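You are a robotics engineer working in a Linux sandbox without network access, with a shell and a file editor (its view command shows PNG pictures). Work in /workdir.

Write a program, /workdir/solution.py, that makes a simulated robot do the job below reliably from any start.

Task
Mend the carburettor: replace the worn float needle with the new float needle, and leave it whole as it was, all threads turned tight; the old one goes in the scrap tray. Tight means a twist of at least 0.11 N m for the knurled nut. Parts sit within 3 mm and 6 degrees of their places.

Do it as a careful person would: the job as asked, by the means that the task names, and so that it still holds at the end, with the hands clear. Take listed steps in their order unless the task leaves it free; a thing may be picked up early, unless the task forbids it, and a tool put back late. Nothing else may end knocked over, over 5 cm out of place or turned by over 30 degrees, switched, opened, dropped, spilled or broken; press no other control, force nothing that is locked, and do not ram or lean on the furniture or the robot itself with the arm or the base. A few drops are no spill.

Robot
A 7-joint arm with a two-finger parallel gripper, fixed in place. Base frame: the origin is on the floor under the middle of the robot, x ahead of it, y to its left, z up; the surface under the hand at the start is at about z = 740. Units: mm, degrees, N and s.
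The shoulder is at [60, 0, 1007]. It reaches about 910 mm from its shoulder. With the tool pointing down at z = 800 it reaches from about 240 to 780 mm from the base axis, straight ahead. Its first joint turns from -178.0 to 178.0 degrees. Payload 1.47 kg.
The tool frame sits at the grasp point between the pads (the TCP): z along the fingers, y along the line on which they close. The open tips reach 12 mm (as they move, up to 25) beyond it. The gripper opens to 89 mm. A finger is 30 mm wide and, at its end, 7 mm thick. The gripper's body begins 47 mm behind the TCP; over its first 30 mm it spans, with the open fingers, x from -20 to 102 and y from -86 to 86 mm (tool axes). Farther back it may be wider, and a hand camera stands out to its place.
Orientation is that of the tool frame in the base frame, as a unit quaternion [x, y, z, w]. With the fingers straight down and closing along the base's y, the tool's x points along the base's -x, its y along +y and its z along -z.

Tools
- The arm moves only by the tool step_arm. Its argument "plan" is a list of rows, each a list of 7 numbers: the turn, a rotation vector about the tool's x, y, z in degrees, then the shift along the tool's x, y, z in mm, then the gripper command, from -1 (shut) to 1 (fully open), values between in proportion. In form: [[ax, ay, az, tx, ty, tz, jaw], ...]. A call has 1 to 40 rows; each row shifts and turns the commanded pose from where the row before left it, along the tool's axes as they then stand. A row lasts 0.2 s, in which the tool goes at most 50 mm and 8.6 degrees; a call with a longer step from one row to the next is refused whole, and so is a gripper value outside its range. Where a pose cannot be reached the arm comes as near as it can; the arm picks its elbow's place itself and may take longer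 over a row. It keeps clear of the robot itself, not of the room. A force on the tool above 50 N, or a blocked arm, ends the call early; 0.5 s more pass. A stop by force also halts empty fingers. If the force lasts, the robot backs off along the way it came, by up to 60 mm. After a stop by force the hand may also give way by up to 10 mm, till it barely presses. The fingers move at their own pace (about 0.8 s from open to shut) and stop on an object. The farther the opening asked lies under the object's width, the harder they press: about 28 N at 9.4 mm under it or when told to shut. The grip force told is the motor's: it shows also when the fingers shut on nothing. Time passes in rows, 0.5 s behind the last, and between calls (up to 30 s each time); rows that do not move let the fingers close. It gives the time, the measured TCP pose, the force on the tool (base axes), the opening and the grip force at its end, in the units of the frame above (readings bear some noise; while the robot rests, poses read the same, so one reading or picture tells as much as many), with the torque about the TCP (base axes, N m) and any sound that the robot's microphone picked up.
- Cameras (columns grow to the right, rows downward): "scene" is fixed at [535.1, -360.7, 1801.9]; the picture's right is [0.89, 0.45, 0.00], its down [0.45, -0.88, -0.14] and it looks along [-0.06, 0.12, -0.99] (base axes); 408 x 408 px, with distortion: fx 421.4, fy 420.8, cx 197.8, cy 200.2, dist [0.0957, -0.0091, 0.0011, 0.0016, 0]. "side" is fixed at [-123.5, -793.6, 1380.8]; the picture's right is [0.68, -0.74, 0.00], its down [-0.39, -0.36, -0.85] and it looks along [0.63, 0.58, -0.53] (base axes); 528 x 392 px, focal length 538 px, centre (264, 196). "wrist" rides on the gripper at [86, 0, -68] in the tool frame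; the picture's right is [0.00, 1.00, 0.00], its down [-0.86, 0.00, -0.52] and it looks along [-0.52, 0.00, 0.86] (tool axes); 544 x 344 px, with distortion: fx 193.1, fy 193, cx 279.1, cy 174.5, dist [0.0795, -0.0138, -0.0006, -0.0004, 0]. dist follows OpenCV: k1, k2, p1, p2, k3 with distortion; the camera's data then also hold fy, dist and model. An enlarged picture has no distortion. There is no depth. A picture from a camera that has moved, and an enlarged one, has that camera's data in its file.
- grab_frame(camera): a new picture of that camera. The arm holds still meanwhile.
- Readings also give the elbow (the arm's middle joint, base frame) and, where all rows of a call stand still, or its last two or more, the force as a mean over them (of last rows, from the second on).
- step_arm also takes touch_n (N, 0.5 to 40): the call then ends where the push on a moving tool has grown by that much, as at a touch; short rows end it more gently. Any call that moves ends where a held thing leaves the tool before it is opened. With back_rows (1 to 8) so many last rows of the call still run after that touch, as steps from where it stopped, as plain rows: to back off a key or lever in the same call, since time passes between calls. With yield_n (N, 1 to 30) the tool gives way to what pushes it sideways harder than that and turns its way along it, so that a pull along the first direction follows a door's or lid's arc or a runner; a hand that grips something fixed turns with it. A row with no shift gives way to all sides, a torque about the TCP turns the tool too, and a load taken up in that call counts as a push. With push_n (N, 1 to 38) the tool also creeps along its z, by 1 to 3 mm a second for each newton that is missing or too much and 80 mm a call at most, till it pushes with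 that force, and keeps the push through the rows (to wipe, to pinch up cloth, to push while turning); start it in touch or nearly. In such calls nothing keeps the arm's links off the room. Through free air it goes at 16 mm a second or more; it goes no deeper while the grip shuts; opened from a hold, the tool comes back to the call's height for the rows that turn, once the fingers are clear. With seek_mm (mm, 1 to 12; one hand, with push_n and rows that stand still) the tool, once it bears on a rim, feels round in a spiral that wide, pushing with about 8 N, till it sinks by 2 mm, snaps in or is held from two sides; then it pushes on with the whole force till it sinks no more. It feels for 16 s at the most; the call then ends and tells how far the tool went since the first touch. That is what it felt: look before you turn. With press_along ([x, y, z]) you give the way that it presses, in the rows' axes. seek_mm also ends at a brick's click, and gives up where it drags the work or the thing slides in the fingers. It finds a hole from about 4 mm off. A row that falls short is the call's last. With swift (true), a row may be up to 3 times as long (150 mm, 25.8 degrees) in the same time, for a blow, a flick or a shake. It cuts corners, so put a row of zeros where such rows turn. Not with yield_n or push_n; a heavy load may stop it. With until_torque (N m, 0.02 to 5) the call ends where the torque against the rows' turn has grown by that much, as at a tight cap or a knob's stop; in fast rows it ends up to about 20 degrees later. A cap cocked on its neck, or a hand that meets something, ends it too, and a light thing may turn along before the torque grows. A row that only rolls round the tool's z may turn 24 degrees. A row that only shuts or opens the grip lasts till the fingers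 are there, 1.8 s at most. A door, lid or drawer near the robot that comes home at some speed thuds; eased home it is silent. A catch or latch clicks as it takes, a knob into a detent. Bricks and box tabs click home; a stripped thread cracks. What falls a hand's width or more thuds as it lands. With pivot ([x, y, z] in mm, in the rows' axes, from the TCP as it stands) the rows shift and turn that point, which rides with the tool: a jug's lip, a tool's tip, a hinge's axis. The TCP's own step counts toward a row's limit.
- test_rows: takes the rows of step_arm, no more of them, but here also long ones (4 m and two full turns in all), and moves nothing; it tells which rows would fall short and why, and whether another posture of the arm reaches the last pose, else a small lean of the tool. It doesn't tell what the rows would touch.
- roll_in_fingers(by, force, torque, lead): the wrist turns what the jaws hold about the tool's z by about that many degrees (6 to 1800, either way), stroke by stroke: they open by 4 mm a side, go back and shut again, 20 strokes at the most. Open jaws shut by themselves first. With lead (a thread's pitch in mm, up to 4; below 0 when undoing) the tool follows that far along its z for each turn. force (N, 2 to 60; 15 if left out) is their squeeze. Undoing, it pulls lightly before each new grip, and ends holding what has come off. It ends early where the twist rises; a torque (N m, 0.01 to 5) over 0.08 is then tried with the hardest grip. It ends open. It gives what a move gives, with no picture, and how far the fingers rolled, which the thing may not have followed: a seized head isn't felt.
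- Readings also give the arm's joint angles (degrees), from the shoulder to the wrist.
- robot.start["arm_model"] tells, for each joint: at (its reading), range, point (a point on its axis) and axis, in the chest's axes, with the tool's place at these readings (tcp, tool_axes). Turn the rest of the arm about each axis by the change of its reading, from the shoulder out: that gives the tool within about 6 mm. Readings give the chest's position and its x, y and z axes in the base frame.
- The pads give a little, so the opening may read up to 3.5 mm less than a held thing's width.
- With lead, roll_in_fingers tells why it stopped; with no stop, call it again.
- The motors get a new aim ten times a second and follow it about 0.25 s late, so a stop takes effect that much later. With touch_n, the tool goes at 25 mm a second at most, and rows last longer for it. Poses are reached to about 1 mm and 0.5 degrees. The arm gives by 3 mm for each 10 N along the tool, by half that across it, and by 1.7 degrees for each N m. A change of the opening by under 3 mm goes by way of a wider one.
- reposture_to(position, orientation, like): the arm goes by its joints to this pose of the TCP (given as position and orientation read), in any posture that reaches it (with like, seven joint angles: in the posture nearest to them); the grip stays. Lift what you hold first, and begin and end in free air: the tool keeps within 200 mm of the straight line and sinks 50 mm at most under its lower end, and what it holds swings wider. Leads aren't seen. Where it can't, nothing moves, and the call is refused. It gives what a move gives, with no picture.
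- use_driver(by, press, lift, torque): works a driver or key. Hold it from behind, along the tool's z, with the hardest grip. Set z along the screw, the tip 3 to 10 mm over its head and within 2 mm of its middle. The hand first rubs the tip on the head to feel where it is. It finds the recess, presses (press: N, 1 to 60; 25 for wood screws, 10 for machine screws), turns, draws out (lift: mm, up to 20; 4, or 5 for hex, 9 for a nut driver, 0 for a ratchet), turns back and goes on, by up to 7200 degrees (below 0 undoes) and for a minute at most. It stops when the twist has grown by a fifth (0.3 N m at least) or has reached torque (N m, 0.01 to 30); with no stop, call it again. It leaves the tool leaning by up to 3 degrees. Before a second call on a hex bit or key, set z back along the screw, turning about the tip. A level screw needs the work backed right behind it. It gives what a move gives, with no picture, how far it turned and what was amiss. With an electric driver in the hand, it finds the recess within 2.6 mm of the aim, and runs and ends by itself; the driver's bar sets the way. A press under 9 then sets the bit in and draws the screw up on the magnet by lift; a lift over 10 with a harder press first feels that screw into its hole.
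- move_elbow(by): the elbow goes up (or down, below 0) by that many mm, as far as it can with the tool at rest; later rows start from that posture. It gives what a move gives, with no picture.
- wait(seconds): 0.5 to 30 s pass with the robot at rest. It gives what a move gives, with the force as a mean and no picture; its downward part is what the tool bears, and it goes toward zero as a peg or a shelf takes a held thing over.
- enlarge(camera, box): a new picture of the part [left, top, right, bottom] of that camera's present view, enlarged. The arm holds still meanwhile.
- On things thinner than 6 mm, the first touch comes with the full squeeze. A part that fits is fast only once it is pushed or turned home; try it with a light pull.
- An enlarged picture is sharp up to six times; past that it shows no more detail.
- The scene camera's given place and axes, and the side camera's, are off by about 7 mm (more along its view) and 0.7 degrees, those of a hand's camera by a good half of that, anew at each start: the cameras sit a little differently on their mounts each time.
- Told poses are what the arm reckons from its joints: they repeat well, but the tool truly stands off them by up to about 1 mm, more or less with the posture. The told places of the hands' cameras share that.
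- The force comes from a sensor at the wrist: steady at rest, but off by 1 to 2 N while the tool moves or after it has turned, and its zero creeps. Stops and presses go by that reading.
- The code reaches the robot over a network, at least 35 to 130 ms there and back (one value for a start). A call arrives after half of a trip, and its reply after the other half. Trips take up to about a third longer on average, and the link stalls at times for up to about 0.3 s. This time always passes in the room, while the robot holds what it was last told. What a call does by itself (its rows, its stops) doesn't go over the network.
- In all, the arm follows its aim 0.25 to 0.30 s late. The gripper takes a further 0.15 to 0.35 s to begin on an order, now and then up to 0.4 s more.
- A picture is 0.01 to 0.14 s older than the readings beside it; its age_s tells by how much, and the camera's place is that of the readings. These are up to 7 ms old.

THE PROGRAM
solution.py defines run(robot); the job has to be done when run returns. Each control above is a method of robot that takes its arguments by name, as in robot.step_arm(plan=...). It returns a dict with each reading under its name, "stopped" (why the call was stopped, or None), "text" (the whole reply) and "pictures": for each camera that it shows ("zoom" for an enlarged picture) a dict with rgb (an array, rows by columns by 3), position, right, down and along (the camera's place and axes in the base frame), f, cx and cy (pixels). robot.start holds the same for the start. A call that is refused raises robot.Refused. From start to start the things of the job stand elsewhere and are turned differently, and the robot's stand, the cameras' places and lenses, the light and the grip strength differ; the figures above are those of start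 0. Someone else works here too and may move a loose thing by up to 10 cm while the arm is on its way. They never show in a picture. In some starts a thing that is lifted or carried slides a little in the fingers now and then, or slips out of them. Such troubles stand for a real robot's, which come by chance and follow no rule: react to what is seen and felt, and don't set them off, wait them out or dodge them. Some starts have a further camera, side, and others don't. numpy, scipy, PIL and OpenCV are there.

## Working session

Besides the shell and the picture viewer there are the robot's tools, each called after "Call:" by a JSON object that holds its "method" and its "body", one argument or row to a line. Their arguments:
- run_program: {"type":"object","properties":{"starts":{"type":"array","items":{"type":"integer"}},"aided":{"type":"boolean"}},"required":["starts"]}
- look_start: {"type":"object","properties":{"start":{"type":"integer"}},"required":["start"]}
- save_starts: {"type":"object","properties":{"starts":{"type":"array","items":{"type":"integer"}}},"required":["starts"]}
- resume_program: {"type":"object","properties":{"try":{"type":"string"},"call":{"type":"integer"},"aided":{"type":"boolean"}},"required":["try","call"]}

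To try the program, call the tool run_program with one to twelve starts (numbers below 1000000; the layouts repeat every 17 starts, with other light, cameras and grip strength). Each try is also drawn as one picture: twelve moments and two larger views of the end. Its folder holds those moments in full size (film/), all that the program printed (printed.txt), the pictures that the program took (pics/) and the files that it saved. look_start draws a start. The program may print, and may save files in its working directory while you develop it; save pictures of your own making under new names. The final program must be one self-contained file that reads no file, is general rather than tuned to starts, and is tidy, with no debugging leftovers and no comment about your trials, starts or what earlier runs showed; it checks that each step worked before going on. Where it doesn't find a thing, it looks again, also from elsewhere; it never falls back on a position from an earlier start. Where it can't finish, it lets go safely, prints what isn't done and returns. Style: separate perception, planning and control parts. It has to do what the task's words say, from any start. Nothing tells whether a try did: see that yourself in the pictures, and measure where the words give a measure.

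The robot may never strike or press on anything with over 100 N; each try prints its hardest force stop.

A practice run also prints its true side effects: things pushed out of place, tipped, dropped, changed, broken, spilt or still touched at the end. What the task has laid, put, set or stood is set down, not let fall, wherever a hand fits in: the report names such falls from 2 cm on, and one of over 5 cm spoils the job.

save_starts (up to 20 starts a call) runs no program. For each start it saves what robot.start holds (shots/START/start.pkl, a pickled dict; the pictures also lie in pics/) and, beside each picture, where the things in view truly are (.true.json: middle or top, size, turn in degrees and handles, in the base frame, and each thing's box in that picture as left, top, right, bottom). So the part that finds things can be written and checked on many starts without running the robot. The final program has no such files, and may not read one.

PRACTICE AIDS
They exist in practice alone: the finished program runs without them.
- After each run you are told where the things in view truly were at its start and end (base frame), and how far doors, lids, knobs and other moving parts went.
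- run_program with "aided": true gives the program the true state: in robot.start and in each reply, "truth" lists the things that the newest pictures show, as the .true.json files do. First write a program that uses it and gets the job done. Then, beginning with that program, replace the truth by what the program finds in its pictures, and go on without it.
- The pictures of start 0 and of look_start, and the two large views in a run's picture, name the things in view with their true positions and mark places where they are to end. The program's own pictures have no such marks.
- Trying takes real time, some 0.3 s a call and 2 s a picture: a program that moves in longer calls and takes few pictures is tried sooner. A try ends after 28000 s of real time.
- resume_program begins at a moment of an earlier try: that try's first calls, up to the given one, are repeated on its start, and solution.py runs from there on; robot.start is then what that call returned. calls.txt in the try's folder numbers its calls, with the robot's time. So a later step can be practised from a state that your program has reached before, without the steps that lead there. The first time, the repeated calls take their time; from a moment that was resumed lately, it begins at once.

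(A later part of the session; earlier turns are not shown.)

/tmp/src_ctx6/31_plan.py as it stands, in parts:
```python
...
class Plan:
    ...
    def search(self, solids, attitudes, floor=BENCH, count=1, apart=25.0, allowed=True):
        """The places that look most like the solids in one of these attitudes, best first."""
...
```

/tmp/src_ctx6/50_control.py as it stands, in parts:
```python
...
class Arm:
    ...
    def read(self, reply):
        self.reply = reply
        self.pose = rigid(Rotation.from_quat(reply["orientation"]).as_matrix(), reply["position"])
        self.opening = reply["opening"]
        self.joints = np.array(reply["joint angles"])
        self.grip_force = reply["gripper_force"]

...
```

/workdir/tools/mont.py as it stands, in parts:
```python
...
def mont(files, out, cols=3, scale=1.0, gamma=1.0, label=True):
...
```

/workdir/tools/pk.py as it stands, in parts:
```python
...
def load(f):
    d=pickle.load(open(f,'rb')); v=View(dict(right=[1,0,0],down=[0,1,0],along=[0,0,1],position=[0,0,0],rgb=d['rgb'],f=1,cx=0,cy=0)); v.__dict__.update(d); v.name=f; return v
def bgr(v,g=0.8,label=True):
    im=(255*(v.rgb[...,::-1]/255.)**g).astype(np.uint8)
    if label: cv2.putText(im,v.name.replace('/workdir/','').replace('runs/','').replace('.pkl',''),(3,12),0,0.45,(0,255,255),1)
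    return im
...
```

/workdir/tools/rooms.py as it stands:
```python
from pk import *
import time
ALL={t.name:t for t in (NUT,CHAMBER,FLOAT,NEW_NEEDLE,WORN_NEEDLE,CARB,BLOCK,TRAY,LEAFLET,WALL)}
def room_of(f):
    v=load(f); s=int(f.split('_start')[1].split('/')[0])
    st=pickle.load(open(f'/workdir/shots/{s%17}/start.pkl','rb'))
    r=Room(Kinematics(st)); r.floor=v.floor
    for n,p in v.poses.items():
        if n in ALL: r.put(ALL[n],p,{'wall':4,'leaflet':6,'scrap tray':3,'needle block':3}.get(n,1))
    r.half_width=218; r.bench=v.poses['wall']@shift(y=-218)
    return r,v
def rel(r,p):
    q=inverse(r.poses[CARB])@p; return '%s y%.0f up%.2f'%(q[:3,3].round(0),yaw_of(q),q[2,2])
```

Call:
{"method": "run_program", "body": {
  "starts": [127,128,129,130,131,132,133,134,135,136,137,138]
}}

```text
start 127: the program ran to its end; ended at 380 s after 195 calls; force stops 0; side effects: none; picture: runs/031_start127/film.png
truly, at the start (base frame, mm): new float needle middle [403.0, 307.0, 750.0], turned -21.0 degrees; float chamber middle [488.0, 297.0, 829.0], turned -45.0 degrees; knurled nut middle [488.0, 297.0, 854.0], turned -45.0 degrees; carb scrap top [552.0, 380.0, 744.0], turned -149.0 degrees; needle block middle [403.0, 453.0, 750.0], turned -45.0 degrees
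truly, at the end (base frame, mm): new float needle middle [403.0, 307.0, 750.0], turned -21.0 degrees; twin float middle [255.0, 445.0, 752.0], turned 0.0 degrees; float chamber middle [297.0, 339.0, 757.0], turned 0.0 degrees; knurled nut middle [375.0, 414.0, 747.0], turned -50.0 degrees; worn float needle middle [467.0, 300.0, 816.0], turned 1.0 degrees; carb scrap top [552.0, 380.0, 744.0], turned -149.0 degrees; scrap tray middle [552.0, 380.0, 752.0], turned -149.0 degrees; needle block middle [403.0, 453.0, 750.0], turned -45.0 degrees; carburettor leaflet middle [710.0, 112.0, 873.0], turned -63.0 degrees
Trying again: the arm stopped: dropped on purpose.
Trying again: the arm stopped: dropped on purpose.
Stopped: the hand cannot get at the worn needle. Not done: put the worn needle in the scrap tray; put the new needle in; put the float back; put the chamber back; screw the nut tight.
[195 t380] END cpu 41 j3max 24 j7max 141

start 128: the program ran to its end; ended at 448 s after 232 calls; force stops 0; side effects: carb needle worn was dropped, not set down; picture: runs/031_start128/film.png
truly, at the start (base frame, mm): float chamber middle [405.0, -235.0, 829.0], turned -90.0 degrees; knurled nut middle [405.0, -235.0, 854.0], turned -90.0 degrees; carb scrap top [375.0, -435.0, 744.0], turned -90.0 degrees; scrap tray middle [375.0, -435.0, 752.0], turned -90.0 degrees
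truly, at the end (base frame, mm): new float needle middle [443.0, 18.0, 750.0], turned -99.0 degrees; twin float middle [556.0, -71.0, 752.0], turned -117.0 degrees; float chamber middle [540.0, -190.0, 757.0], turned -120.0 degrees; knurled nut middle [375.0, -85.0, 747.0], turned 63.0 degrees; worn float needle middle [409.0, -422.0, 747.0], turned 19.0 degrees; carb scrap top [375.0, -435.0, 744.0], turned -90.0 degrees; needle block middle [455.0, -65.0, 750.0], turned -90.0 degrees; scrap tray middle [375.0, -435.0, 752.0], turned -90.0 degrees; carburettor leaflet middle [549.0, -580.0, 873.0], turned -90.0 degrees
Trying again: the arm stopped: dropped on purpose.
Trying again: the arm stopped: dropped on purpose.
Trying again: the fingers have not closed on the worn needle.
Stopped: the hand cannot get at the worn needle. Not done: put the worn needle in the scrap tray; put the new needle in; put the float back; put the chamber back; screw the nut tight.
[232 t448] END cpu 45 j3max 60 j7max 129

start 129: the program ran to its end; ended at 1082 s after 566 calls; force stops 0; side effects: none; picture: runs/031_start129/film.png
truly, at the start (base frame, mm): new float needle middle [99.0, 563.0, 743.0], turned -105.0 degrees; float chamber middle [185.0, 505.0, 829.0], turned 0.0 degrees; knurled nut middle [185.0, 505.0, 854.0], turned 0.0 degrees; carb scrap top [385.0, 475.0, 744.0], turned 0.0 degrees; scrap tray middle [385.0, 475.0, 752.0], turned 0.0 degrees; carburettor leaflet middle [530.0, 649.0, 873.0], turned 0.0 degrees
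truly, at the end (base frame, mm): float chamber middle [185.0, 505.0, 829.0], turned 0.0 degrees; knurled nut middle [185.0, 505.0, 854.0], turned 111.0 degrees; worn float needle middle [384.0, 476.0, 754.0], turned 0.0 degrees; carb scrap top [385.0, 475.0, 744.0], turned 0.0 degrees; needle block middle [15.0, 555.0, 750.0], turned 0.0 degrees; scrap tray middle [385.0, 475.0, 752.0], turned 0.0 degrees; carburettor leaflet middle [530.0, 649.0, 873.0], turned 0.0 degrees
Trying again: the arm stopped: dropped on purpose.
Trying again: the arm stopped: dropped on purpose.
Trying again: the arm stopped: dropped on purpose.
Trying again: the arm stopped: dropped on purpose.
[566 t1082] END cpu 63 j3max 49 j7max 166

start 130: the program ran to its end; ended at 383 s after 202 calls; force stops 0; side effects: carb needle worn was dropped, not set down; picture: runs/031_start130/film.png
truly, at the start (base frame, mm): new float needle middle [430.0, -86.0, 750.0], turned -33.0 degrees; float chamber middle [455.0, -235.0, 829.0], turned -90.0 degrees; knurled nut middle [455.0, -235.0, 854.0], turned -90.0 degrees; carb scrap top [425.0, -435.0, 744.0], turned -90.0 degrees; scrap tray middle [425.0, -435.0, 752.0], turned -90.0 degrees; needle block middle [505.0, -65.0, 750.0], turned -90.0 degrees; carburettor leaflet middle [594.0, -567.0, 873.0], turned -89.0 degrees
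truly, at the end (base frame, mm): new float needle middle [430.0, -86.0, 750.0], turned -33.0 degrees; twin float middle [380.0, 35.0, 752.0], turned -120.0 degrees; float chamber middle [591.0, -190.0, 757.0], turned -120.0 degrees; knurled nut middle [410.0, -40.0, 747.0], turned -119.0 degrees; worn float needle middle [446.0, -363.0, 744.0], turned -129.0 degrees; carb scrap top [425.0, -435.0, 744.0], turned -90.0 degrees; scrap tray middle [425.0, -435.0, 752.0], turned -90.0 degrees; carburettor leaflet middle [594.0, -567.0, 873.0], turned -89.0 degrees; needle block middle [505.0, -65.0, 750.0], turned -90.0 degrees
Trying again: the arm stopped: dropped on purpose.
Stopped: the hand cannot get at the worn needle. Not done: put the worn needle in the scrap tray; put the new needle in; put the float back; put the chamber back; screw the nut tight.
[202 t383] END cpu 37 j3max 88 j7max 142

start 131: the program ran to its end; ended at 603 s after 333 calls; force stops 0; side effects: carb needle worn was dropped, not set down; picture: runs/031_start131/film.png
truly, at the start (base frame, mm): float chamber middle [155.0, -488.0, 829.0], turned -135.0 degrees; knurled nut middle [155.0, -488.0, 854.0], turned -135.0 degrees; carb scrap top [-7.0, -608.0, 744.0], turned -135.0 degrees; needle block middle [311.0, -403.0, 750.0], turned -135.0 degrees; scrap tray middle [-7.0, -608.0, 752.0], turned -135.0 degrees
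truly, at the end (base frame, mm): new float needle middle [176.0, -405.0, 750.0], turned -2.0 degrees; twin float middle [282.0, -530.0, 752.0], turned -150.0 degrees; float chamber middle [249.0, -265.0, 757.0], turned -150.0 degrees; knurled nut middle [239.0, -360.0, 747.0], turned 33.0 degrees; worn float needle middle [18.0, -587.0, 748.0], turned -35.0 degrees; carb scrap top [-7.0, -608.0, 744.0], turned -135.0 degrees; needle block middle [311.0, -403.0, 750.0], turned -135.0 degrees; scrap tray middle [-7.0, -608.0, 752.0], turned -135.0 degrees; carburettor leaflet middle [-3.0, -826.0, 873.0], turned -135.0 degrees
Trying again: the arm stopped: dropped on purpose.
Trying again: the fingers have not closed on the worn needle.
Trying again: the fingers have not closed on the worn needle.
Trying again: the fingers have not closed on the worn needle.
Trying again: the fingers have not closed on the worn needle.
Trying again: the fingers have not closed on the worn needle.
Trying again: the fingers have not closed on the worn needle.
Trying again: the fingers have not closed on the worn needle.
Trying again: the fingers have not closed on the worn needle.
Stopped: the hand cannot get at the worn needle. Not done: put the worn needle in the scrap tray; put the new needle in; put the float back; put the chamber back; screw the nut tight.
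[333 t603] END cpu 53 j3max 53 j7max 125

start 132: the program ran to its end; ended at 860 s after 452 calls; force stops 0; side effects: none; picture: runs/031_start132/film.png
truly, at the start (base frame, mm): new float needle middle [487.0, 275.0, 743.0], turned 146.0 degrees; float chamber middle [453.0, 332.0, 829.0], turned -45.0 degrees; knurled nut middle [453.0, 332.0, 854.0], turned -45.0 degrees; carb scrap top [573.0, 170.0, 744.0], turned -45.0 degrees; needle block middle [368.0, 488.0, 750.0], turned -45.0 degrees
truly, at the end (base frame, mm): float chamber middle [452.0, 332.0, 829.0], turned -45.0 degrees; knurled nut middle [453.0, 332.0, 854.0], turned 74.0 degrees; worn float needle middle [573.0, 169.0, 754.0], turned -75.0 degrees; carb scrap top [573.0, 170.0, 744.0], turned -45.0 degrees; needle block middle [368.0, 488.0, 750.0], turned -45.0 degrees; scrap tray middle [573.0, 170.0, 752.0], turned -45.0 degrees; carburettor leaflet middle [803.0, 185.0, 873.0], turned -46.0 degrees
Trying again: the arm stopped: dropped on purpose.
Trying again: the arm stopped: dropped on purpose.
Trying again: the arm stopped: dropped on purpose.
Trying again: the arm stopped: dropped on purpose.
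[452 t860] END cpu 56 j3max 38 j7max 162

start 133: the program ran to its end; ended at 725 s after 420 calls; force stops 4, the hardest at 50 N; side effects: none; picture: runs/031_start133/film.png
truly, at the start (base frame, mm): new float needle middle [348.0, 369.0, 743.0], turned -141.0 degrees; float chamber middle [417.0, 297.0, 829.0], turned -45.0 degrees; knurled nut middle [417.0, 297.0, 854.0], turned -45.0 degrees; carb scrap top [537.0, 134.0, 744.0], turned -45.0 degrees; needle block middle [332.0, 453.0, 750.0], turned -45.0 degrees; scrap tray middle [537.0, 134.0, 752.0], turned -45.0 degrees
truly, at the end (base frame, mm): new float needle middle [322.0, 243.0, 750.0], turned 74.0 degrees; float chamber middle [417.0, 297.0, 829.0], turned -45.0 degrees; knurled nut middle [417.0, 297.0, 854.0], turned -33.0 degrees; carb scrap top [537.0, 134.0, 744.0], turned -45.0 degrees; needle block middle [332.0, 453.0, 750.0], turned -45.0 degrees; scrap tray middle [537.0, 134.0, 752.0], turned -45.0 degrees; carburettor leaflet middle [753.0, 152.0, 873.0], turned -46.0 degrees
ured one
Trying again: the arm stopped: stopped in row 3: the force on the tool passed its limit at 50 N (the readings are from after the stop); the commanded pose is now the measured one.
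[293 t502] step_arm STOPPED: stopped in row 3: the force on the tool passed its limit at 50 N (the readings are from after the stop); the commanded pose is now the measured one
Trying again: the arm stopped: stopped in row 3: the force on the tool passed its limit at 50 N (the readings are from after the stop); the commanded pose is now the measured one.
[294 t504] step_arm STOPPED: stopped in row 4: the held thing left the tool; the commanded pose is now the measured one
Trying again: the arm stopped: stopped in row 4: the held thing left the tool; the commanded pose is now the measured one.
[331 t578] step_arm STOPPED: stopped in row 3: the held thing left the tool; the commanded pose is now the measured one
Trying again: the arm stopped: stopped in row 3: the held thing left the tool; the commanded pose is now the measured one.
[365 t641] step_arm STOPPED: stopped in row 3: the force on the tool passed its limit at 50 N (the readings are from after the stop); the commanded pose is now the measured one
Trying again: the arm stopped: stopped in row 3: the force on the tool passed its limit at 50 N (the readings are from after the stop); the commanded pose is now the measured one.
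[366 t643] step_arm STOPPED: stopped in row 5: the held thing left the tool; the commanded pose is now the measured one
Trying again: the arm stopped: stopped in row 5: the held thing left the tool; the commanded pose is now the measured one.
[416 t720] step_arm STOPPED: stopped in row 3: the force on the tool passed its limit at 50 N (the readings are from after the stop); the commanded pose is now the measured one
Trying again: the arm stopped: stopped in row 3: the force on the tool passed its limit at 50 N (the readings are from after the stop); the commanded pose is now the measured one.
[417 t722] step_arm STOPPED: stopped in row 5: the held thing left the tool; the commanded pose is now the measured one
Trying again: the arm stopped: stopped in row 5: the held thing left the tool; the commanded pose is now the measured one.
Stopped: too many tries went wrong. Not done: undo the nut; lift the chamber off; take the float out; put the worn needle in the scrap tray; put the new needle in; put the float back; put the chamber back; screw the nut tight.
[420 t725] END cpu 89 j3max 55 j7max 163

start 134: the program ran to its end; ended at 433 s after 221 calls; force stops 0; side effects: carb needle on the floor; picture: runs/031_start134/film.png
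truly, at the start (base frame, mm): new float needle middle [334.0, -54.0, 750.0], turned -119.0 degrees; float chamber middle [405.0, -185.0, 829.0], turned -90.0 degrees; knurled nut middle [405.0, -185.0, 854.0], turned -90.0 degrees; carb scrap top [375.0, -385.0, 744.0], turned -90.0 degrees; scrap tray middle [375.0, -385.0, 752.0], turned -90.0 degrees; needle block middle [455.0, -15.0, 750.0], turned -90.0 degrees; carburettor leaflet middle [542.0, -500.0, 873.0], turned -92.0 degrees
truly, at the end (base frame, mm): float chamber middle [405.0, -185.0, 829.0], turned -90.0 degrees; knurled nut middle [405.0, -185.0, 854.0], turned -90.0 degrees; carb scrap top [375.0, -385.0, 744.0], turned -90.0 degrees; scrap tray middle [375.0, -385.0, 752.0], turned -90.0 degrees; carburettor leaflet middle [542.0, -500.0, 873.0], turned -92.0 degrees; needle block middle [455.0, -15.0, 750.0], turned -90.0 degrees
Trying again: the arm stopped: dropped on purpose.
Trying again: the arm stopped: dropped on purpose.
Stopped: the new needle is nowhere to be seen. Not done: stand the new needle ready; undo the nut; lift the chamber off; take the float out; put the worn needle in the scrap tray; put the new needle in; put the float back; put the chamber back; screw the nut tight.
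[221 t433] END cpu 77 j3max 149 j7max 176

start 135: the program ran to its end; ended at 882 s after 450 calls; force stops 0; side effects: carb needle on the floor; picture: runs/031_start135/film.png
truly, at the start (base frame, mm): new float needle middle [415.0, 378.0, 750.0], turned -26.0 degrees; float chamber middle [559.0, 297.0, 829.0], turned -45.0 degrees; knurled nut middle [559.0, 297.0, 854.0], turned -45.0 degrees; carb scrap top [642.0, 371.0, 744.0], turned 53.0 degrees
truly, at the end (base frame, mm): float chamber middle [559.0, 297.0, 829.0], turned -45.0 degrees; knurled nut middle [559.0, 297.0, 854.0], turned 74.0 degrees; worn float needle middle [642.0, 369.0, 754.0], turned -6.0 degrees; carb scrap top [642.0, 371.0, 744.0], turned 53.0 degrees; scrap tray middle [642.0, 371.0, 752.0], turned 53.0 degrees; needle block middle [474.0, 453.0, 750.0], turned -45.0 degrees; carburettor leaflet middle [877.0, 142.0, 873.0], turned -50.0 degrees
Trying again: the arm stopped: dropped on purpose.
Trying again: the fingers have not closed on the float.
Trying again: the arm stopped: dropped on purpose.
[357 t700] step_arm STOPPED: stopped in row 1: the held thing left the tool; the commanded pose is now the measured one
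Trying again: the arm stopped: stopped in row 1: the held thing left the tool; the commanded pose is now the measured one.
[369 t720] step_arm STOPPED: stopped in row 1: the held thing left the tool; the commanded pose is now the measured one
Trying again: the arm stopped: stopped in row 1: the held thing left the tool; the commanded pose is now the measured one.
[450 t882] END cpu 88 j3max 42 j7max 139

start 136: the program ran to its end; ended at 1256 s after 657 calls; force stops 0; side effects: none; picture: runs/031_start136/film.png
truly, at the start (base frame, mm): new float needle middle [550.0, 105.0, 750.0], turned -127.0 degrees; float chamber middle [455.0, -135.0, 829.0], turned -90.0 degrees; knurled nut middle [455.0, -135.0, 854.0], turned -90.0 degrees; carb scrap top [550.0, -158.0, 744.0], turned -91.0 degrees; carburettor leaflet middle [585.0, -465.0, 873.0], turned -93.0 degrees
truly, at the end (base frame, mm): float chamber middle [455.0, -135.0, 829.0], turned 90.0 degrees; knurled nut middle [455.0, -135.0, 854.0], turned 12.0 degrees; worn float needle middle [550.0, -144.0, 754.0], turned -121.0 degrees; carb scrap top [550.0, -158.0, 744.0], turned -91.0 degrees; scrap tray middle [550.0, -158.0, 752.0], turned -91.0 degrees; needle block middle [505.0, 35.0, 750.0], turned -90.0 degrees; carburettor leaflet middle [586.0, -465.0, 873.0], turned -93.0 degrees
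Trying again: the arm stopped: dropped on purpose.
Trying again: the arm stopped: dropped on purpose.
[242 t462] step_arm STOPPED: stopped in row 8: the held thing left the tool; the commanded pose is now the measured one
Trying again: the arm stopped: stopped in row 8: the held thing left the tool; the commanded pose is now the measured one.
Trying again: the arm stopped: dropped on purpose.
Trying again: the arm stopped: dropped on purpose.
[492 t935] step_arm STOPPED: stopped in row 2: the held thing left the tool; the commanded pose is now the measured one
Trying again: the arm stopped: stopped in row 2: the held thing left the tool; the commanded pose is now the measured one.
Trying again: the arm stopped: dropped on purpose.
Trying again: the arm stopped: dropped on purpose.
[657 t1256] END cpu 100 j3max 117 j7max 166

start 137: the program ran to its end; ended at 876 s after 451 calls; force stops 0; side effects: none; picture: runs/031_start137/film.png
truly, at the start (base frame, mm): new float needle middle [412.0, 259.0, 743.0], turned -162.0 degrees; float chamber middle [453.0, 332.0, 829.0], turned -45.0 degrees; knurled nut middle [453.0, 332.0, 854.0], turned -45.0 degrees; carb scrap top [573.0, 170.0, 744.0], turned -45.0 degrees; needle block middle [368.0, 488.0, 750.0], turned -45.0 degrees
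truly, at the end (base frame, mm): float chamber middle [453.0, 332.0, 829.0], turned -45.0 degrees; knurled nut middle [453.0, 332.0, 854.0], turned -87.0 degrees; worn float needle middle [571.0, 170.0, 754.0], turned -75.0 degrees; carb scrap top [573.0, 170.0, 744.0], turned -45.0 degrees; needle block middle [368.0, 488.0, 750.0], turned -45.0 degrees; scrap tray middle [573.0, 170.0, 752.0], turned -45.0 degrees; carburettor leaflet middle [794.0, 172.0, 873.0], turned -45.0 degrees
Trying again: the arm stopped: dropped on purpose.
Trying again: the arm stopped: dropped on purpose.
Trying again: the arm stopped: dropped on purpose.
[357 t702] step_arm STOPPED: stopped in row 3: the held thing left the tool; the commanded pose is now the measured one
Trying again: the arm stopped: stopped in row 3: the held thing left the tool; the commanded pose is now the measured one.
Trying again: the arm stopped: dropped on purpose.
[451 t876] END cpu 60 j3max 153 j7max 148

start 138: the program ran to its end; ended at 1028 s after 534 calls; force stops 0; side effects: none; picture: runs/031_start138/film.png
truly, at the start (base frame, mm): new float needle middle [459.0, 144.0, 743.0], turned 106.0 degrees; float chamber middle [455.0, -85.0, 829.0], turned -90.0 degrees; knurled nut middle [455.0, -85.0, 854.0], turned -90.0 degrees; carb scrap top [425.0, -285.0, 744.0], turned -90.0 degrees; scrap tray middle [425.0, -285.0, 752.0], turned -90.0 degrees; needle block middle [505.0, 85.0, 750.0], turned -90.0 degrees; carburettor leaflet middle [597.0, -386.0, 873.0], turned -91.0 degrees
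truly, at the end (base frame, mm): float chamber middle [455.0, -85.0, 829.0], turned -90.0 degrees; knurled nut middle [455.0, -85.0, 854.0], turned -18.0 degrees; worn float needle middle [426.0, -283.0, 754.0], turned -120.0 degrees; carb scrap top [425.0, -285.0, 744.0], turned -90.0 degrees; needle block middle [506.0, 85.0, 750.0], turned -89.0 degrees; scrap tray middle [425.0, -285.0, 752.0], turned -90.0 degrees; carburettor leaflet middle [597.0, -386.0, 873.0], turned -91.0 degrees
Trying again: the arm stopped: dropped on purpose.
Trying again: the arm stopped: dropped on purpose.
Trying again: the arm stopped: dropped on purpose.
[534 t1028] END cpu 105 j3max 78 j7max 163
```

```bash
cd /workdir && cat > tools/drops.py <<'EOF'
import sys,glob,re
for d in sorted(glob.glob(f'/workdir/runs/{sys.argv[1]}_start*')):
    L=open(d+'/said.txt').read().splitlines(); out=[]
    for i,l in enumerate(L):
        m=re.search(r'^\[(\d+).*DROP (.*?) from (\[.*?\]) .*near (\[.*?\])',l)
        if m:
            nxt=[k for k in L[i:] if re.search(r'(recognise|confirm|askew) '+m.group(2)+r' 0\.(4[5-9]|[5-9])',k)]
            r=lambda s:str([round(float(x)) for x in s.strip('[]').split()]).replace(' ','')
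            q=re.search(r'\] .*?(\[.*?\]) y\S+ up(\S+)',nxt[0]) if nxt else None
            out.append('%s:%s %s->%s'%(m.group(1),m.group(2)[:4],r(m.group(4)),r(q.group(1))+'u'+q.group(2)[:-1] if q else 'LOST'))
    print(d.split('start')[1],' | '.join(out))
EOF
python3 tools/drops.py 031; sed -n '/DROP nut/,$p' runs/031_start133/said.txt | head -22 | cut -c1-150 | sed 's/true tilt None//'; echo;  sed -n '/DROP new/,$p' runs/031_start135/said.txt | head -40 | cut -c1-150 | sed 's/true tilt None//' | grep -v "note_loose\|STOPPED\|recover done"
```

```text
127 111:nut [-150,-30,84]->[-163,2,14]u-1.0 | 171:worn [-7,24,163]->[16,0,70]u1.0
128 152:floa [-170,153,86]->[-165,151,0]u1.0 | 177:worn [181,-29,151]->[16,0,70]u1.0
129 126:cham [-105,-52,151]->[-123,-157,35]u-1.0 | 200:new  [-68,-100,103]->[-45,-113,3]u0.0 | 297:new  [-40,-35,172]->[-20,-56,0]u1.0 | 464:nut [-150,-30,114]->[-155,-20,11]u0.0
130 
131 177:worn [207,-35,151]->[16,0,70]u1.0
132 118:nut [-150,-30,56]->[-151,-31,0]u1.0 | 211:new  [78,-13,126]->[68,-27,3]u0.0 | 225:new  [-17,-108,114]->[-26,-128,3]u0.0
133 
134 40:new  [-4,-91,75]->[-16,-99,4]u0.0 | 80:new  [-4,-48,171]->LOST
135 190:new  [-26,-84,150]->[16,0,70]u1.0 | 247:floa [-2,-50,155]->[71,-99,0]u1.0
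136 125:cham [75,-30,151]->[352,-12,35]u-1.0 | 205:new  [-240,103,123]->[-241,96,4]u0.0 | 322:new  [20,-56,172]->[24,-74,4]u0.0 | 463:nut [-25,-5,170]->[-254,6,14]u-1.0 | 520:nut [-129,-7,170]->[-150,-6,0]u1.0 | 545:nut [0,0,170]->[-255,-60,11]u0.0
137 77:new  [-36,-99,172]->[-23,-105,3]u0.0 | 206:cham [-210,-105,151]->[-176,-90,0]u1.0 | 227:floa [-20,58,155]->[-81,81,0]u1.0 | 369:nut [-150,-32,170]->[-155,-42,0]u1.0
138 151:nut [-75,-15,168]->[-146,10,0]u1.0 | 415:nut [-156,-40,57]->[-136,0,14]u-1.0

[190 t368] DROP new needle from [-153.3  -38.5   66. ] near [-25.6 -83.5 150.5]
[191 t369] RAISE in try_travel Mishap('the arm stopped: dropped on purpose')
[197 t378] recognise new needle 0.00    next - d045
[205 t384] spot new needle 0.36 [-62.6 -33.9  -0.6] y45 up1.00 | 0.36 [ 45.5 -34.6  -0.6] y45 up1.00 | 0.34 [115.5  34.   -0.6] y45 up1.00
[209 t397] recognise new needle 0.30 [-16.7 -48.4  -0.6] y45 up1.00   next 0.20/1 d054
[215 t414] recognise new needle 0.25 [64.8 -6.2 -0.6] y45 up1.00   next - d056
[219 t423] recognise new needle 0.00    next - d058
[223 t431] confirm new needle 0.61 [16.3 -0.  70. ] y0 up1.00  d060
[227 t438] recognise float 0.60 [ -30.  -119.4   -0.5] y-45 up1.00   next 0.41/-1 d062
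[231 t451] RAISE in take Mishap('the fingers have not closed on the float')
[237 t459] recognise float 0.59 [   8.4 -153.3   -0.5] y-45 up1.00   next 0.31/-1 d064
[241 t469] recognise float 0.60 [   8.8 -153.2   -0.5] y-45 up1.00   next 0.40/-1 d066
[246 t482] take float yaw 135 tilt 0 op 45.1
[247 t485] DROP float from [   4.6 -148.9   62.5]  near [ -2.5 -49.6 155. ] 
[248 t486] RAISE in try_travel Mishap('the arm stopped: dropped on purpose')
[254 t495] recognise float 0.18 [ 46.1 -69.5  21.9] y72 up0.00   next 0.18/0 d068
[262 t501] spot float 0.28 [-150.6  -84.3   25.9] y-45 up0.00 | 0.25 [-49.2  52.8  21.9] y-45 up0.00 | 0.22 [75.5 61.4 21.9] y-135 up0.00
[266 t514] confirm float 0.15 [ 1.8  0.1 72.6] y-0 up1.00  d077
[266 t514] askew float 0.35 [ 0.5  2.2 73.9] y90 up1.00  d077
[270 t524] askew float 0.38 [ 0.8  2.5 74. ] y90 up1.00  d079
[274 t533] recognise float 0.37 [-24.3  29.9  29.9] y8 up0.00   next 0.35/0 d081
[278 t545] recognise float 0.20 [-34.4  77.3  21.9] y-1 up0.00   next 0.20/0 d083
[282 t556] recognise float 0.24 [-149.9  -72.3   19.4] y4 up1.00   next - d085
[286 t567] askew float 0.20 [ 153.3 -100.8   36.9] y45 up1.00  d087
[294 t575] spot float 0.33 [-148.   -94.2   23.4] y-45 up-1.00 | 0.22 [74.5 59.4 21.9] y-135 up0.00 | 0.22 [-58.8 151.6  21.9] y45 up0.00
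[298 t588] recognise float 0.25 [-127.9  -86.9   23.4] y-108 up-1.00   next 0.23/1 d096
[306 t596] spot float 0.42 [ 79.6 -69.1  21.9] y-15 up0.00 | 0.34 [-110.  -106.7   -0.6] y165 up1.00 | 0.25 [84.8 74.4 21.9] y-105 up0.00
[310 t608] recognise float 0.59 [ 71.3 -98.7  -0.4] y-19 up1.00   next 0.37/-1 d105
[315 t621] take float yaw -19 tilt 0 op 44.9
[317 t625] slide_in_hand float 0.57 shift [0.3 0.  8.2]  d107
[321 t633] lower float [ 0.  0. 72.] y0 up1.00 yaw 0 tilt 0 short -0.8
[327 t643] confirm float 0.50 [-0.  -0.  71.8] y0 up1.00  d108
[331 t651] recognise chamber 0.62 [ 150.1 -104.    -0.5] y135 up1.00   next 0.51/-1 d110
```

```bash
cd /workdir && grep -n "def confirm" -B1 -A62 src/32_outline.py; sed -n 12,24p runs/031_start133/said.txt | cut -c1-150; grep -v "^   #" runs/031_start133/log.txt | awk '$1>=72 && $1<=90' | cut -c1-190 | sed 's/step_arm //; s/<attempt//; s/<persist//'
```

```text
129-
130:def confirm(views, thing, pose):
131-    """The thing's pose by its edges alone, where it is expected on another thing, in a list; or none."""
132-    lean = 3 if thing.period else 0
133-    fit = fit_outline([(view, against("grey", thing.shape)) for view in views], pose, (3, 3, 2, lean, lean, lean))
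134-    return [Fit(fit.pose, fit.support + 0.1)] if fit.support > 0.42 else []
135-
136-
137-def askew(views, thing, pose):
138-    """The pose of a big part that lies crookedly on the carburettor."""
139-    middle = shift(*thing.middle)
140-    sights = [(view, moved(inverse(middle), against("grey", thing.shape))) for view in views]
141-    starts = [shift(*carry(pose, thing.middle) + (0, 0, 6)) @ attitude for attitude in attitudes_of(thing, UPRIGHT)]
142-    fit = likeliest(fit_outline(sights, start, (10, 10, 6, 10, 10, 8)) for start in starts)
143-    fit = fit_outline(sights, fit.pose, (3, 3, 3, 5, 5, 3))
144-    return Fit(fit.pose @ inverse(middle), fit.support + 0.08)
145-
146-
147-def is_plausible(views, thing, pose):
148-    """Nut and chamber are plain on top; their hollow sides, and the open bowl, are full of edges."""
149-    if not thing.lid:
150-        return True
151-    length, width, boss, top = thing.lid
152-    x, y = np.mgrid[-length:length + 1, -width:width + 1]
153-    doubt = 0.0
154-    for view, (height, facing) in product(views, ((top, 1), (0, -1))):
155-        towards = carry(inverse(pose), place_of(view.pose)) - (0, 0, height)
156-        if facing * towards[2] > 0.1 * np.linalg.norm(towards):
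157-            smooth = cv2.blur(view.logs, (max(3, int(view.pixels_per_mm(place_of(pose)))),) * 2)
158-            colours = view.lookup(smooth, view.project(carry(pose, np.dstack([x, y, np.full(x.shape, height)]))))
159-            slopes = np.linalg.norm(np.dstack(np.gradient(colours, axis=(0, 1))), axis=2)
160-            doubt += facing * ((slopes[np.hypot(x, y) >= boss] > 0.06).mean() - 0.15)
161-    return doubt <= 0
162-
163-
164-def slide_in_hand(view, thing, pose):
165-    """How far a held part has slid between the pads from where it should be, in the tool's axes."""
166-    fit = fit_outline([(view, thing.shape)], pose, (8, 0, 8, 0, 0, 0), view.hand[:3, :3])
167-    return (place_of(fit.pose) - place_of(pose)) @ view.hand[:3, :3] * (fit.support > 0.3)
168-
169-
170-def tip_astray(view, pose):
171-    """How far the new needle's red tip shows from where it would at this pose."""
172-    tip, body = (view.mask([view.project(carry(pose, solid.corners))]) for solid in NEW_NEEDLE.shape[:2])
173-    red = ((view.materials[..., list(TINTS).index("red")] > 0.5) & ~view.hidden).astype(np.uint8)
174-    expected, seen = np.argwhere(tip & ~body), np.argwhere(cv2.morphologyEx(red, cv2.MORPH_OPEN, np.ones((3, 3))))
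175-    if not len(seen) or not len(expected):
176-        return np.inf
177-    return float(abs(np.median(seen[:, 0]) - np.median(expected[:, 0]))) / view.pixels_per_mm(place_of(pose))
178-
179-
[64 t134] recognise new needle 0.54 [ -29.9 -105.2    0.3] y45 up1.00  true tilt None next 0.21/0 d021
[68 t142] confirm nut 0.65 [  0.2   0.2 107.2] y-0 up1.00  d023
[72 t146] note_loose_furniture scrap tray [194.2 -29.    0.5] y180 needle block [-171.6   51.6    0.5] y180
[76 t146] spot nut 0.12 [165.4   4.5  11.5] y-165 up0.00 | 0.10 [164.5 -62.1  11.5] y165 up0.00 | 0.10 [221.9   0.8  11.5] y15 up0.00
[82 t161] confirm nut 0.66 [  0.1   0.3 107.2] y-0 up1.00  d032
[88 t170] recognise nut 0.00   true tilt None next - d034
[94 t179] recognise nut 0.56 [ -0.2  -0.  105.3] y42 up1.00  true tilt None next 0.50/0 d036
[100 t198] step_arm STOPPED: stopped in row 3: the held thing left the tool; the commanded pose is now the measured one
[100 t198] RAISE in take Mishap('the arm stopped: stopped in row 3: the held thing left the tool; the commanded pose is now the measured one')
[102 t200] recover done
[110 t212] recognise nut 0.00   true tilt None next - d038
[114 t217] note_loose_furniture scrap tray [195.4 -29.2   0.5] y180 needle block [-171.1   51.5    0.5] y180
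[118 t217] spot nut 0.12 [159.5   3.    0.5] y45 up1.00 | 0.11 [166.2 -62.6  11.5] y165 up0.00 | 0.10 [ 12.7 -49.4  11.5] y105 up0.00
77 t156 follow<_follow<go<try_travel n15 {} p[391.8 274.5 938.6] a[45.  -0.3] F[0.1 0.2 0.1] T[-0.03, 0.02, 0.01] op20.0 g0 j[26.3 -7.9] 
79 t160 follow<_follow<go<try_travel n15 {} p[393.8 321.6 938.7] a[-45.  -0.] F[0.  0.4 0.2] T[-0.06, 0.01, 0.0] op20.0 g0 j[31.  89.4] 
80 t160 move_elbow raise_elbow<try_travel<g<look n0 {'by': 200} p[393.8 321.6 938.7] a[-45.  -0.] F[0.1 0.3 0.3] T[-0.04, 0.02, 0.0] op20.0 g0 j[31.  89.4] 
81 t161 move_elbow raise_elbow<try_travel<g<look n0 {'by': 200} p[393.8 321.6 938.7] a[-45.  -0.] F[0.1 0.3 0.1] T[-0.04, 0.01, 0.0] op20.0 g0 j[31.  89.4] 
83 t164 follow<_follow<go<try_travel n8 {} p[394.  321.9 903.1] a[-45.   0.] F[0.2 0.4 0. ] T[-0.05, 0.03, 0.0] op20.0 g0 j[30.9 90.9] 
84 t165 move_elbow raise_elbow<try_travel<g<look n0 {'by': 200} p[394.1 321.9 903.2] a[-45.   0.] F[0.3 0.4 0. ] T[-0.05, 0.04, 0.0] op20.0 g0 j[30.9 90.9] 
85 t166 move_elbow raise_elbow<try_travel<g<look n0 {'by': 200} p[394.1 321.9 903.2] a[-45.   0.] F[0.  0.3 0. ] T[-0.04, 0.0, 0.0] op20.0 g0 j[30.9 90.9] 
87 t170 follow<_follow<go<try_travel n15 {} p[392.1 273.7 903.1] a[44.9  0. ] F[-0.1  0.2 -0.1] T[-0.02, -0.01, 0.0] op20.0 g0 j[28.  -6.8] 
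89 t173 follow<_follow<go<try_travel n8 {} p[392.4 274.3 936.6] a[44.9  0.1] F[ 0.   0.3 -0.1] T[-0.04, 0.01, 0.0] op20.0 g0 j[27.5 -7.9] 
```

```bash
cd /workdir && python3 - <<'EOF'
import sys; sys.path.insert(0,'/workdir/tools')
from rooms import *
fs=sorted(glob.glob('runs/031_start133/d02[34]*'))+sorted(glob.glob('runs/031_start135/d06[01]*'))
import re
def last(run,pat):
    m=[re.search(r'(d\d+)$',l).group(1) for l in open(run+'/said.txt') if re.search(pat,l)]; n=int(m[-1][1:]); return [glob.glob(run+'/d%03d*'%k)[0] for k in (n,n+1)]
fs+=last('runs/031_start132','confirm new needle')+last('runs/031_start131','confirm worn needle')+last('runs/031_start132','confirm worn needle')+last('runs/029_start125','confirm new needle')
mont([bgr(load(f))[40:304,140:404].copy() for f in fs],'/tmp/a.png',4,1.2); print(fs)
EOF
```

```text
['runs/031_start133/d023_inspect_nut.pkl', 'runs/031_start133/d024_inspect_nut.pkl', 'runs/031_start135/d060_inspect_newneedle.pkl', 'runs/031_start135/d061_inspect_newneedle.pkl', 'runs/031_start132/d076_inspect_newneedle.pkl', 'runs/031_start132/d077_inspect_newneedle.pkl', 'runs/031_start131/d095_inspect_wornneedle.pkl', 'runs/031_start131/d096_inspect_wornneedle.pkl', 'runs/031_start132/d045_inspect_wornneedle.pkl', 'runs/031_start132/d046_inspect_wornneedle.pkl', 'runs/029_start125/d047_inspect_newneedle.pkl', 'runs/029_start125/d048_inspect_newneedle.pkl']
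```

View /tmp/a.png

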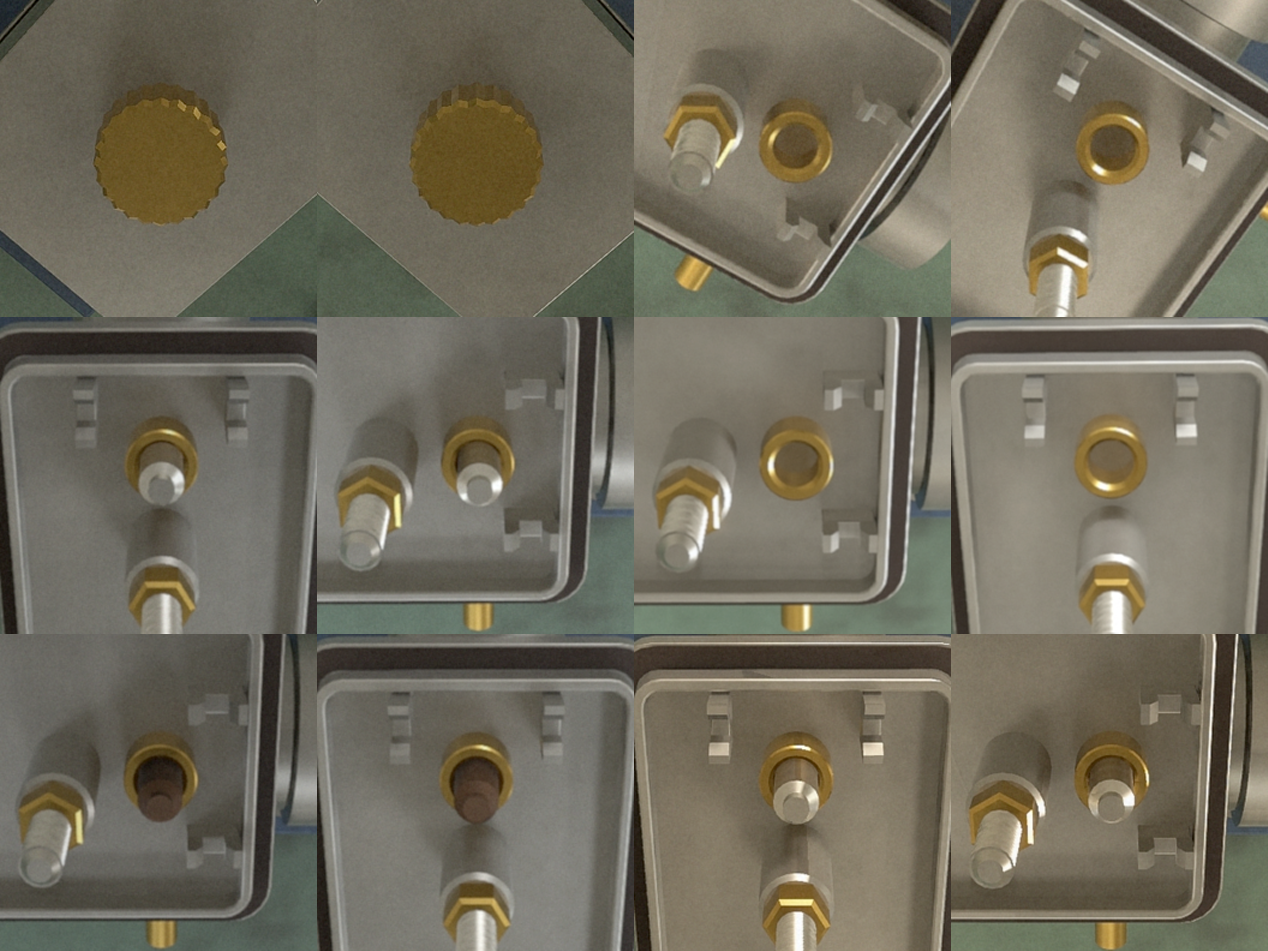

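```bash
cd /workdir && cat tools/t27.py | cut -c1-200; sed -n 1,75p src/30_perception.py
```

```text
# final attitude decision for every recognise/confirm call near the true part
from t26 import *
def one(job):
    run,kind,name,d=job; t=ALL[name]; f=glob.glob(run+'/'+d+'*')[0]; vs=pair(f); v=vs[-1]; tr=v.truth.get(TN[name])
    if not tr or tr['at']<vs[0].call or 'centre' not in tr: return
    near=np.array(tr['centre'])
    if not all(w.shows(w.project(near),40) for w in vs): return
    r,_=room_of(f); guess=r.poses[t]; floor,ground=r.ground(t,guess); t0=time.process_time()
    free=lambda p:(r.distances(p,[t])>-1)&r.on_bench(p,t.radius/3)
    if np.linalg.norm(carry(guess,t.middle)-near)>25: return
    fits=confirm(vs,t,guess) if kind=='confirm' else list(recognise(vs,t,carry(guess,t.middle),floor,ground,free,22))
    ok=sorted((x for x in fits if is_plausible(vs,t,x.pose)),key=lambda x:-x.support)
    if not ok: return run[-11:],d,name,kind,tr['tilt'],-1,0,0,0,0
    b=ok[0]; tilt=np.degrees(np.arccos(np.clip(b.pose[2,2],-1,1)))
    rival=max([x.support for x in ok[1:] if x.pose[:3,2]@b.pose[:3,2]<.7],default=0)
    return run[-11:],d,name,kind,tr['tilt'],tilt,np.linalg.norm(carry(b.pose,t.middle)-near),b.support,b.support-rival,time.process_time()-t0
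if __name__=='__main__':
    jobs=[]
    for run in sorted(sum((glob.glob('/workdir/runs/'+a) for a in sys.argv[2:]),[])):
        for l in open(run+'/said.txt'):
            m=re.search(r'(recognise|confirm) (nut|chamber|float|new needle|worn needle) .* (d\d+)$',l)
            if m and re.search(sys.argv[1],m.group(2)): jobs.append((run,*m.groups()))
    with Pool(2) as p: res=[r for r in p.map(one,jobs) if r]
    G={}
    for r in res:
        if abs(r[4]-r[5])>25 or r[5]<0 or r[6]>2.6 or r[7]<.47 or r[8]<.04: print('!',r[:5],np.round(r[5:9],2))
        G.setdefault((r[2],r[3],round(r[4]/90)*90),[]).append(r[6:])
    for k,a in sorted(G.items()): a=np.array(a); print(k,len(a),'err max %.1f sup min %.2f margin min %.2f cpu %.1f'%(a[:,0].max(),a[:,1].min(),a[:,2].min(),a[:,3].mean()))
# ======================================================================================================
# Perception
# ======================================================================================================

class View:
    """One picture, with the pose of the camera that took it."""

    def __init__(self, picture, pose=None):
        axes = np.column_stack([picture["right"], picture["down"], picture["along"]])
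        self.pose = rigid(axes, picture["position"]) if pose is None else pose
        self.rgb = np.asarray(picture["rgb"])
        self.size = np.array(self.rgb.shape[1::-1])
        self.focal = np.array([picture["f"], picture.get("fy", picture["f"])])
        self.centre = np.array([picture["cx"], picture["cy"]]) - 0.5
        self.dist = np.array(picture.get("dist", np.zeros(5)), float)
        self.hand, self.opening = None, None

    def project(self, points):
        local = (np.asarray(points, float) - self.pose[:3, 3]) @ self.pose[:3, :3]
        depth = np.maximum(local[..., 2], 1e-3)
        x, y = np.clip(local[..., 0] / depth, -2, 2), np.clip(local[..., 1] / depth, -1.5, 1.5)
        k1, k2, p1, p2, _ = self.dist
        r2 = x * x + y * y
        radial = 1 + k1 * r2 + k2 * r2 * r2
        return self.centre + self.focal * np.stack([x * radial + 2 * p1 * x * y + p2 * (r2 + 2 * x * x),
                                                    y * radial + 2 * p2 * x * y + p1 * (r2 + 2 * y * y)], -1)

    def shows(self, pixels, border=0):
        return ((pixels >= border) & (pixels <= self.size - 1 - border)).all(-1)

    def lookup(self, image, pixels):
        """The image's values at these pixels."""
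        at = np.clip(np.rint(pixels).astype(int), 0, self.size - 1)
        return image[at[..., 1], at[..., 0]]

    def mask(self, outlines, grow=0):
        """The pixels inside the convex hulls of these sets of pixels."""
        image = np.zeros(self.size[::-1], np.uint8)
        for pixels in outlines:
            cv2.fillConvexPoly(image, cv2.convexHull(np.rint(8 * pixels).astype(np.int32)), 1, shift=3)
        return cv2.dilate(image, np.ones((2 * grow + 1,) * 2, np.uint8)) > 0

    @cached_property
    def logs(self):
        """Logarithms of the colours: light and shade add the same to all three."""
        return np.log(cv2.GaussianBlur(self.rgb.astype(np.float32), (0, 0), 0.7) + 6)

    @cached_property
    def materials(self):
        """For each pixel, how much its tint looks like each material's; the bench gives the colour cast."""
        tints = self.logs[..., ::2] - self.logs[..., 1:2]
        sample, cast = tints[::4, ::4].reshape(-1, 2), np.array(BENCH_TINT)
        for radius in (0.12, 0.09, 0.07, 0.05):
            near = sample[np.linalg.norm(sample - cast, axis=1) < radius]
            cast = (near.sum(0) + 0.02 * len(sample) * cast) / (len(near) + 0.02 * len(sample))
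        gaps = np.linalg.norm(tints[:, :, None] - cast - np.array(list(TINTS.values())), axis=3)
        weights = np.exp(-gaps / 0.03) + 1e-30
        return (weights / weights.sum(2, keepdims=True)).astype(np.float32)

    @cached_property
    def hidden(self):
        """The pixels that the hand's own fingers cover."""
        if self.hand is None:
            return self.mask([])
        outlines = [self.project(carry(self.hand, solid.corners)) for solid in finger_shape(self.opening)]
        return self.mask(outlines, 3)

    def pixels_per_mm(self, point):
        return self.focal[0] / max((point - self.pose[:3, 3]) @ self.pose[:3, 2], 1.0)


class Eyes:
    """Takes pictures, and knows how the hand camera truly sits on the hand."""

    def __init__(self, robot, arm):
```

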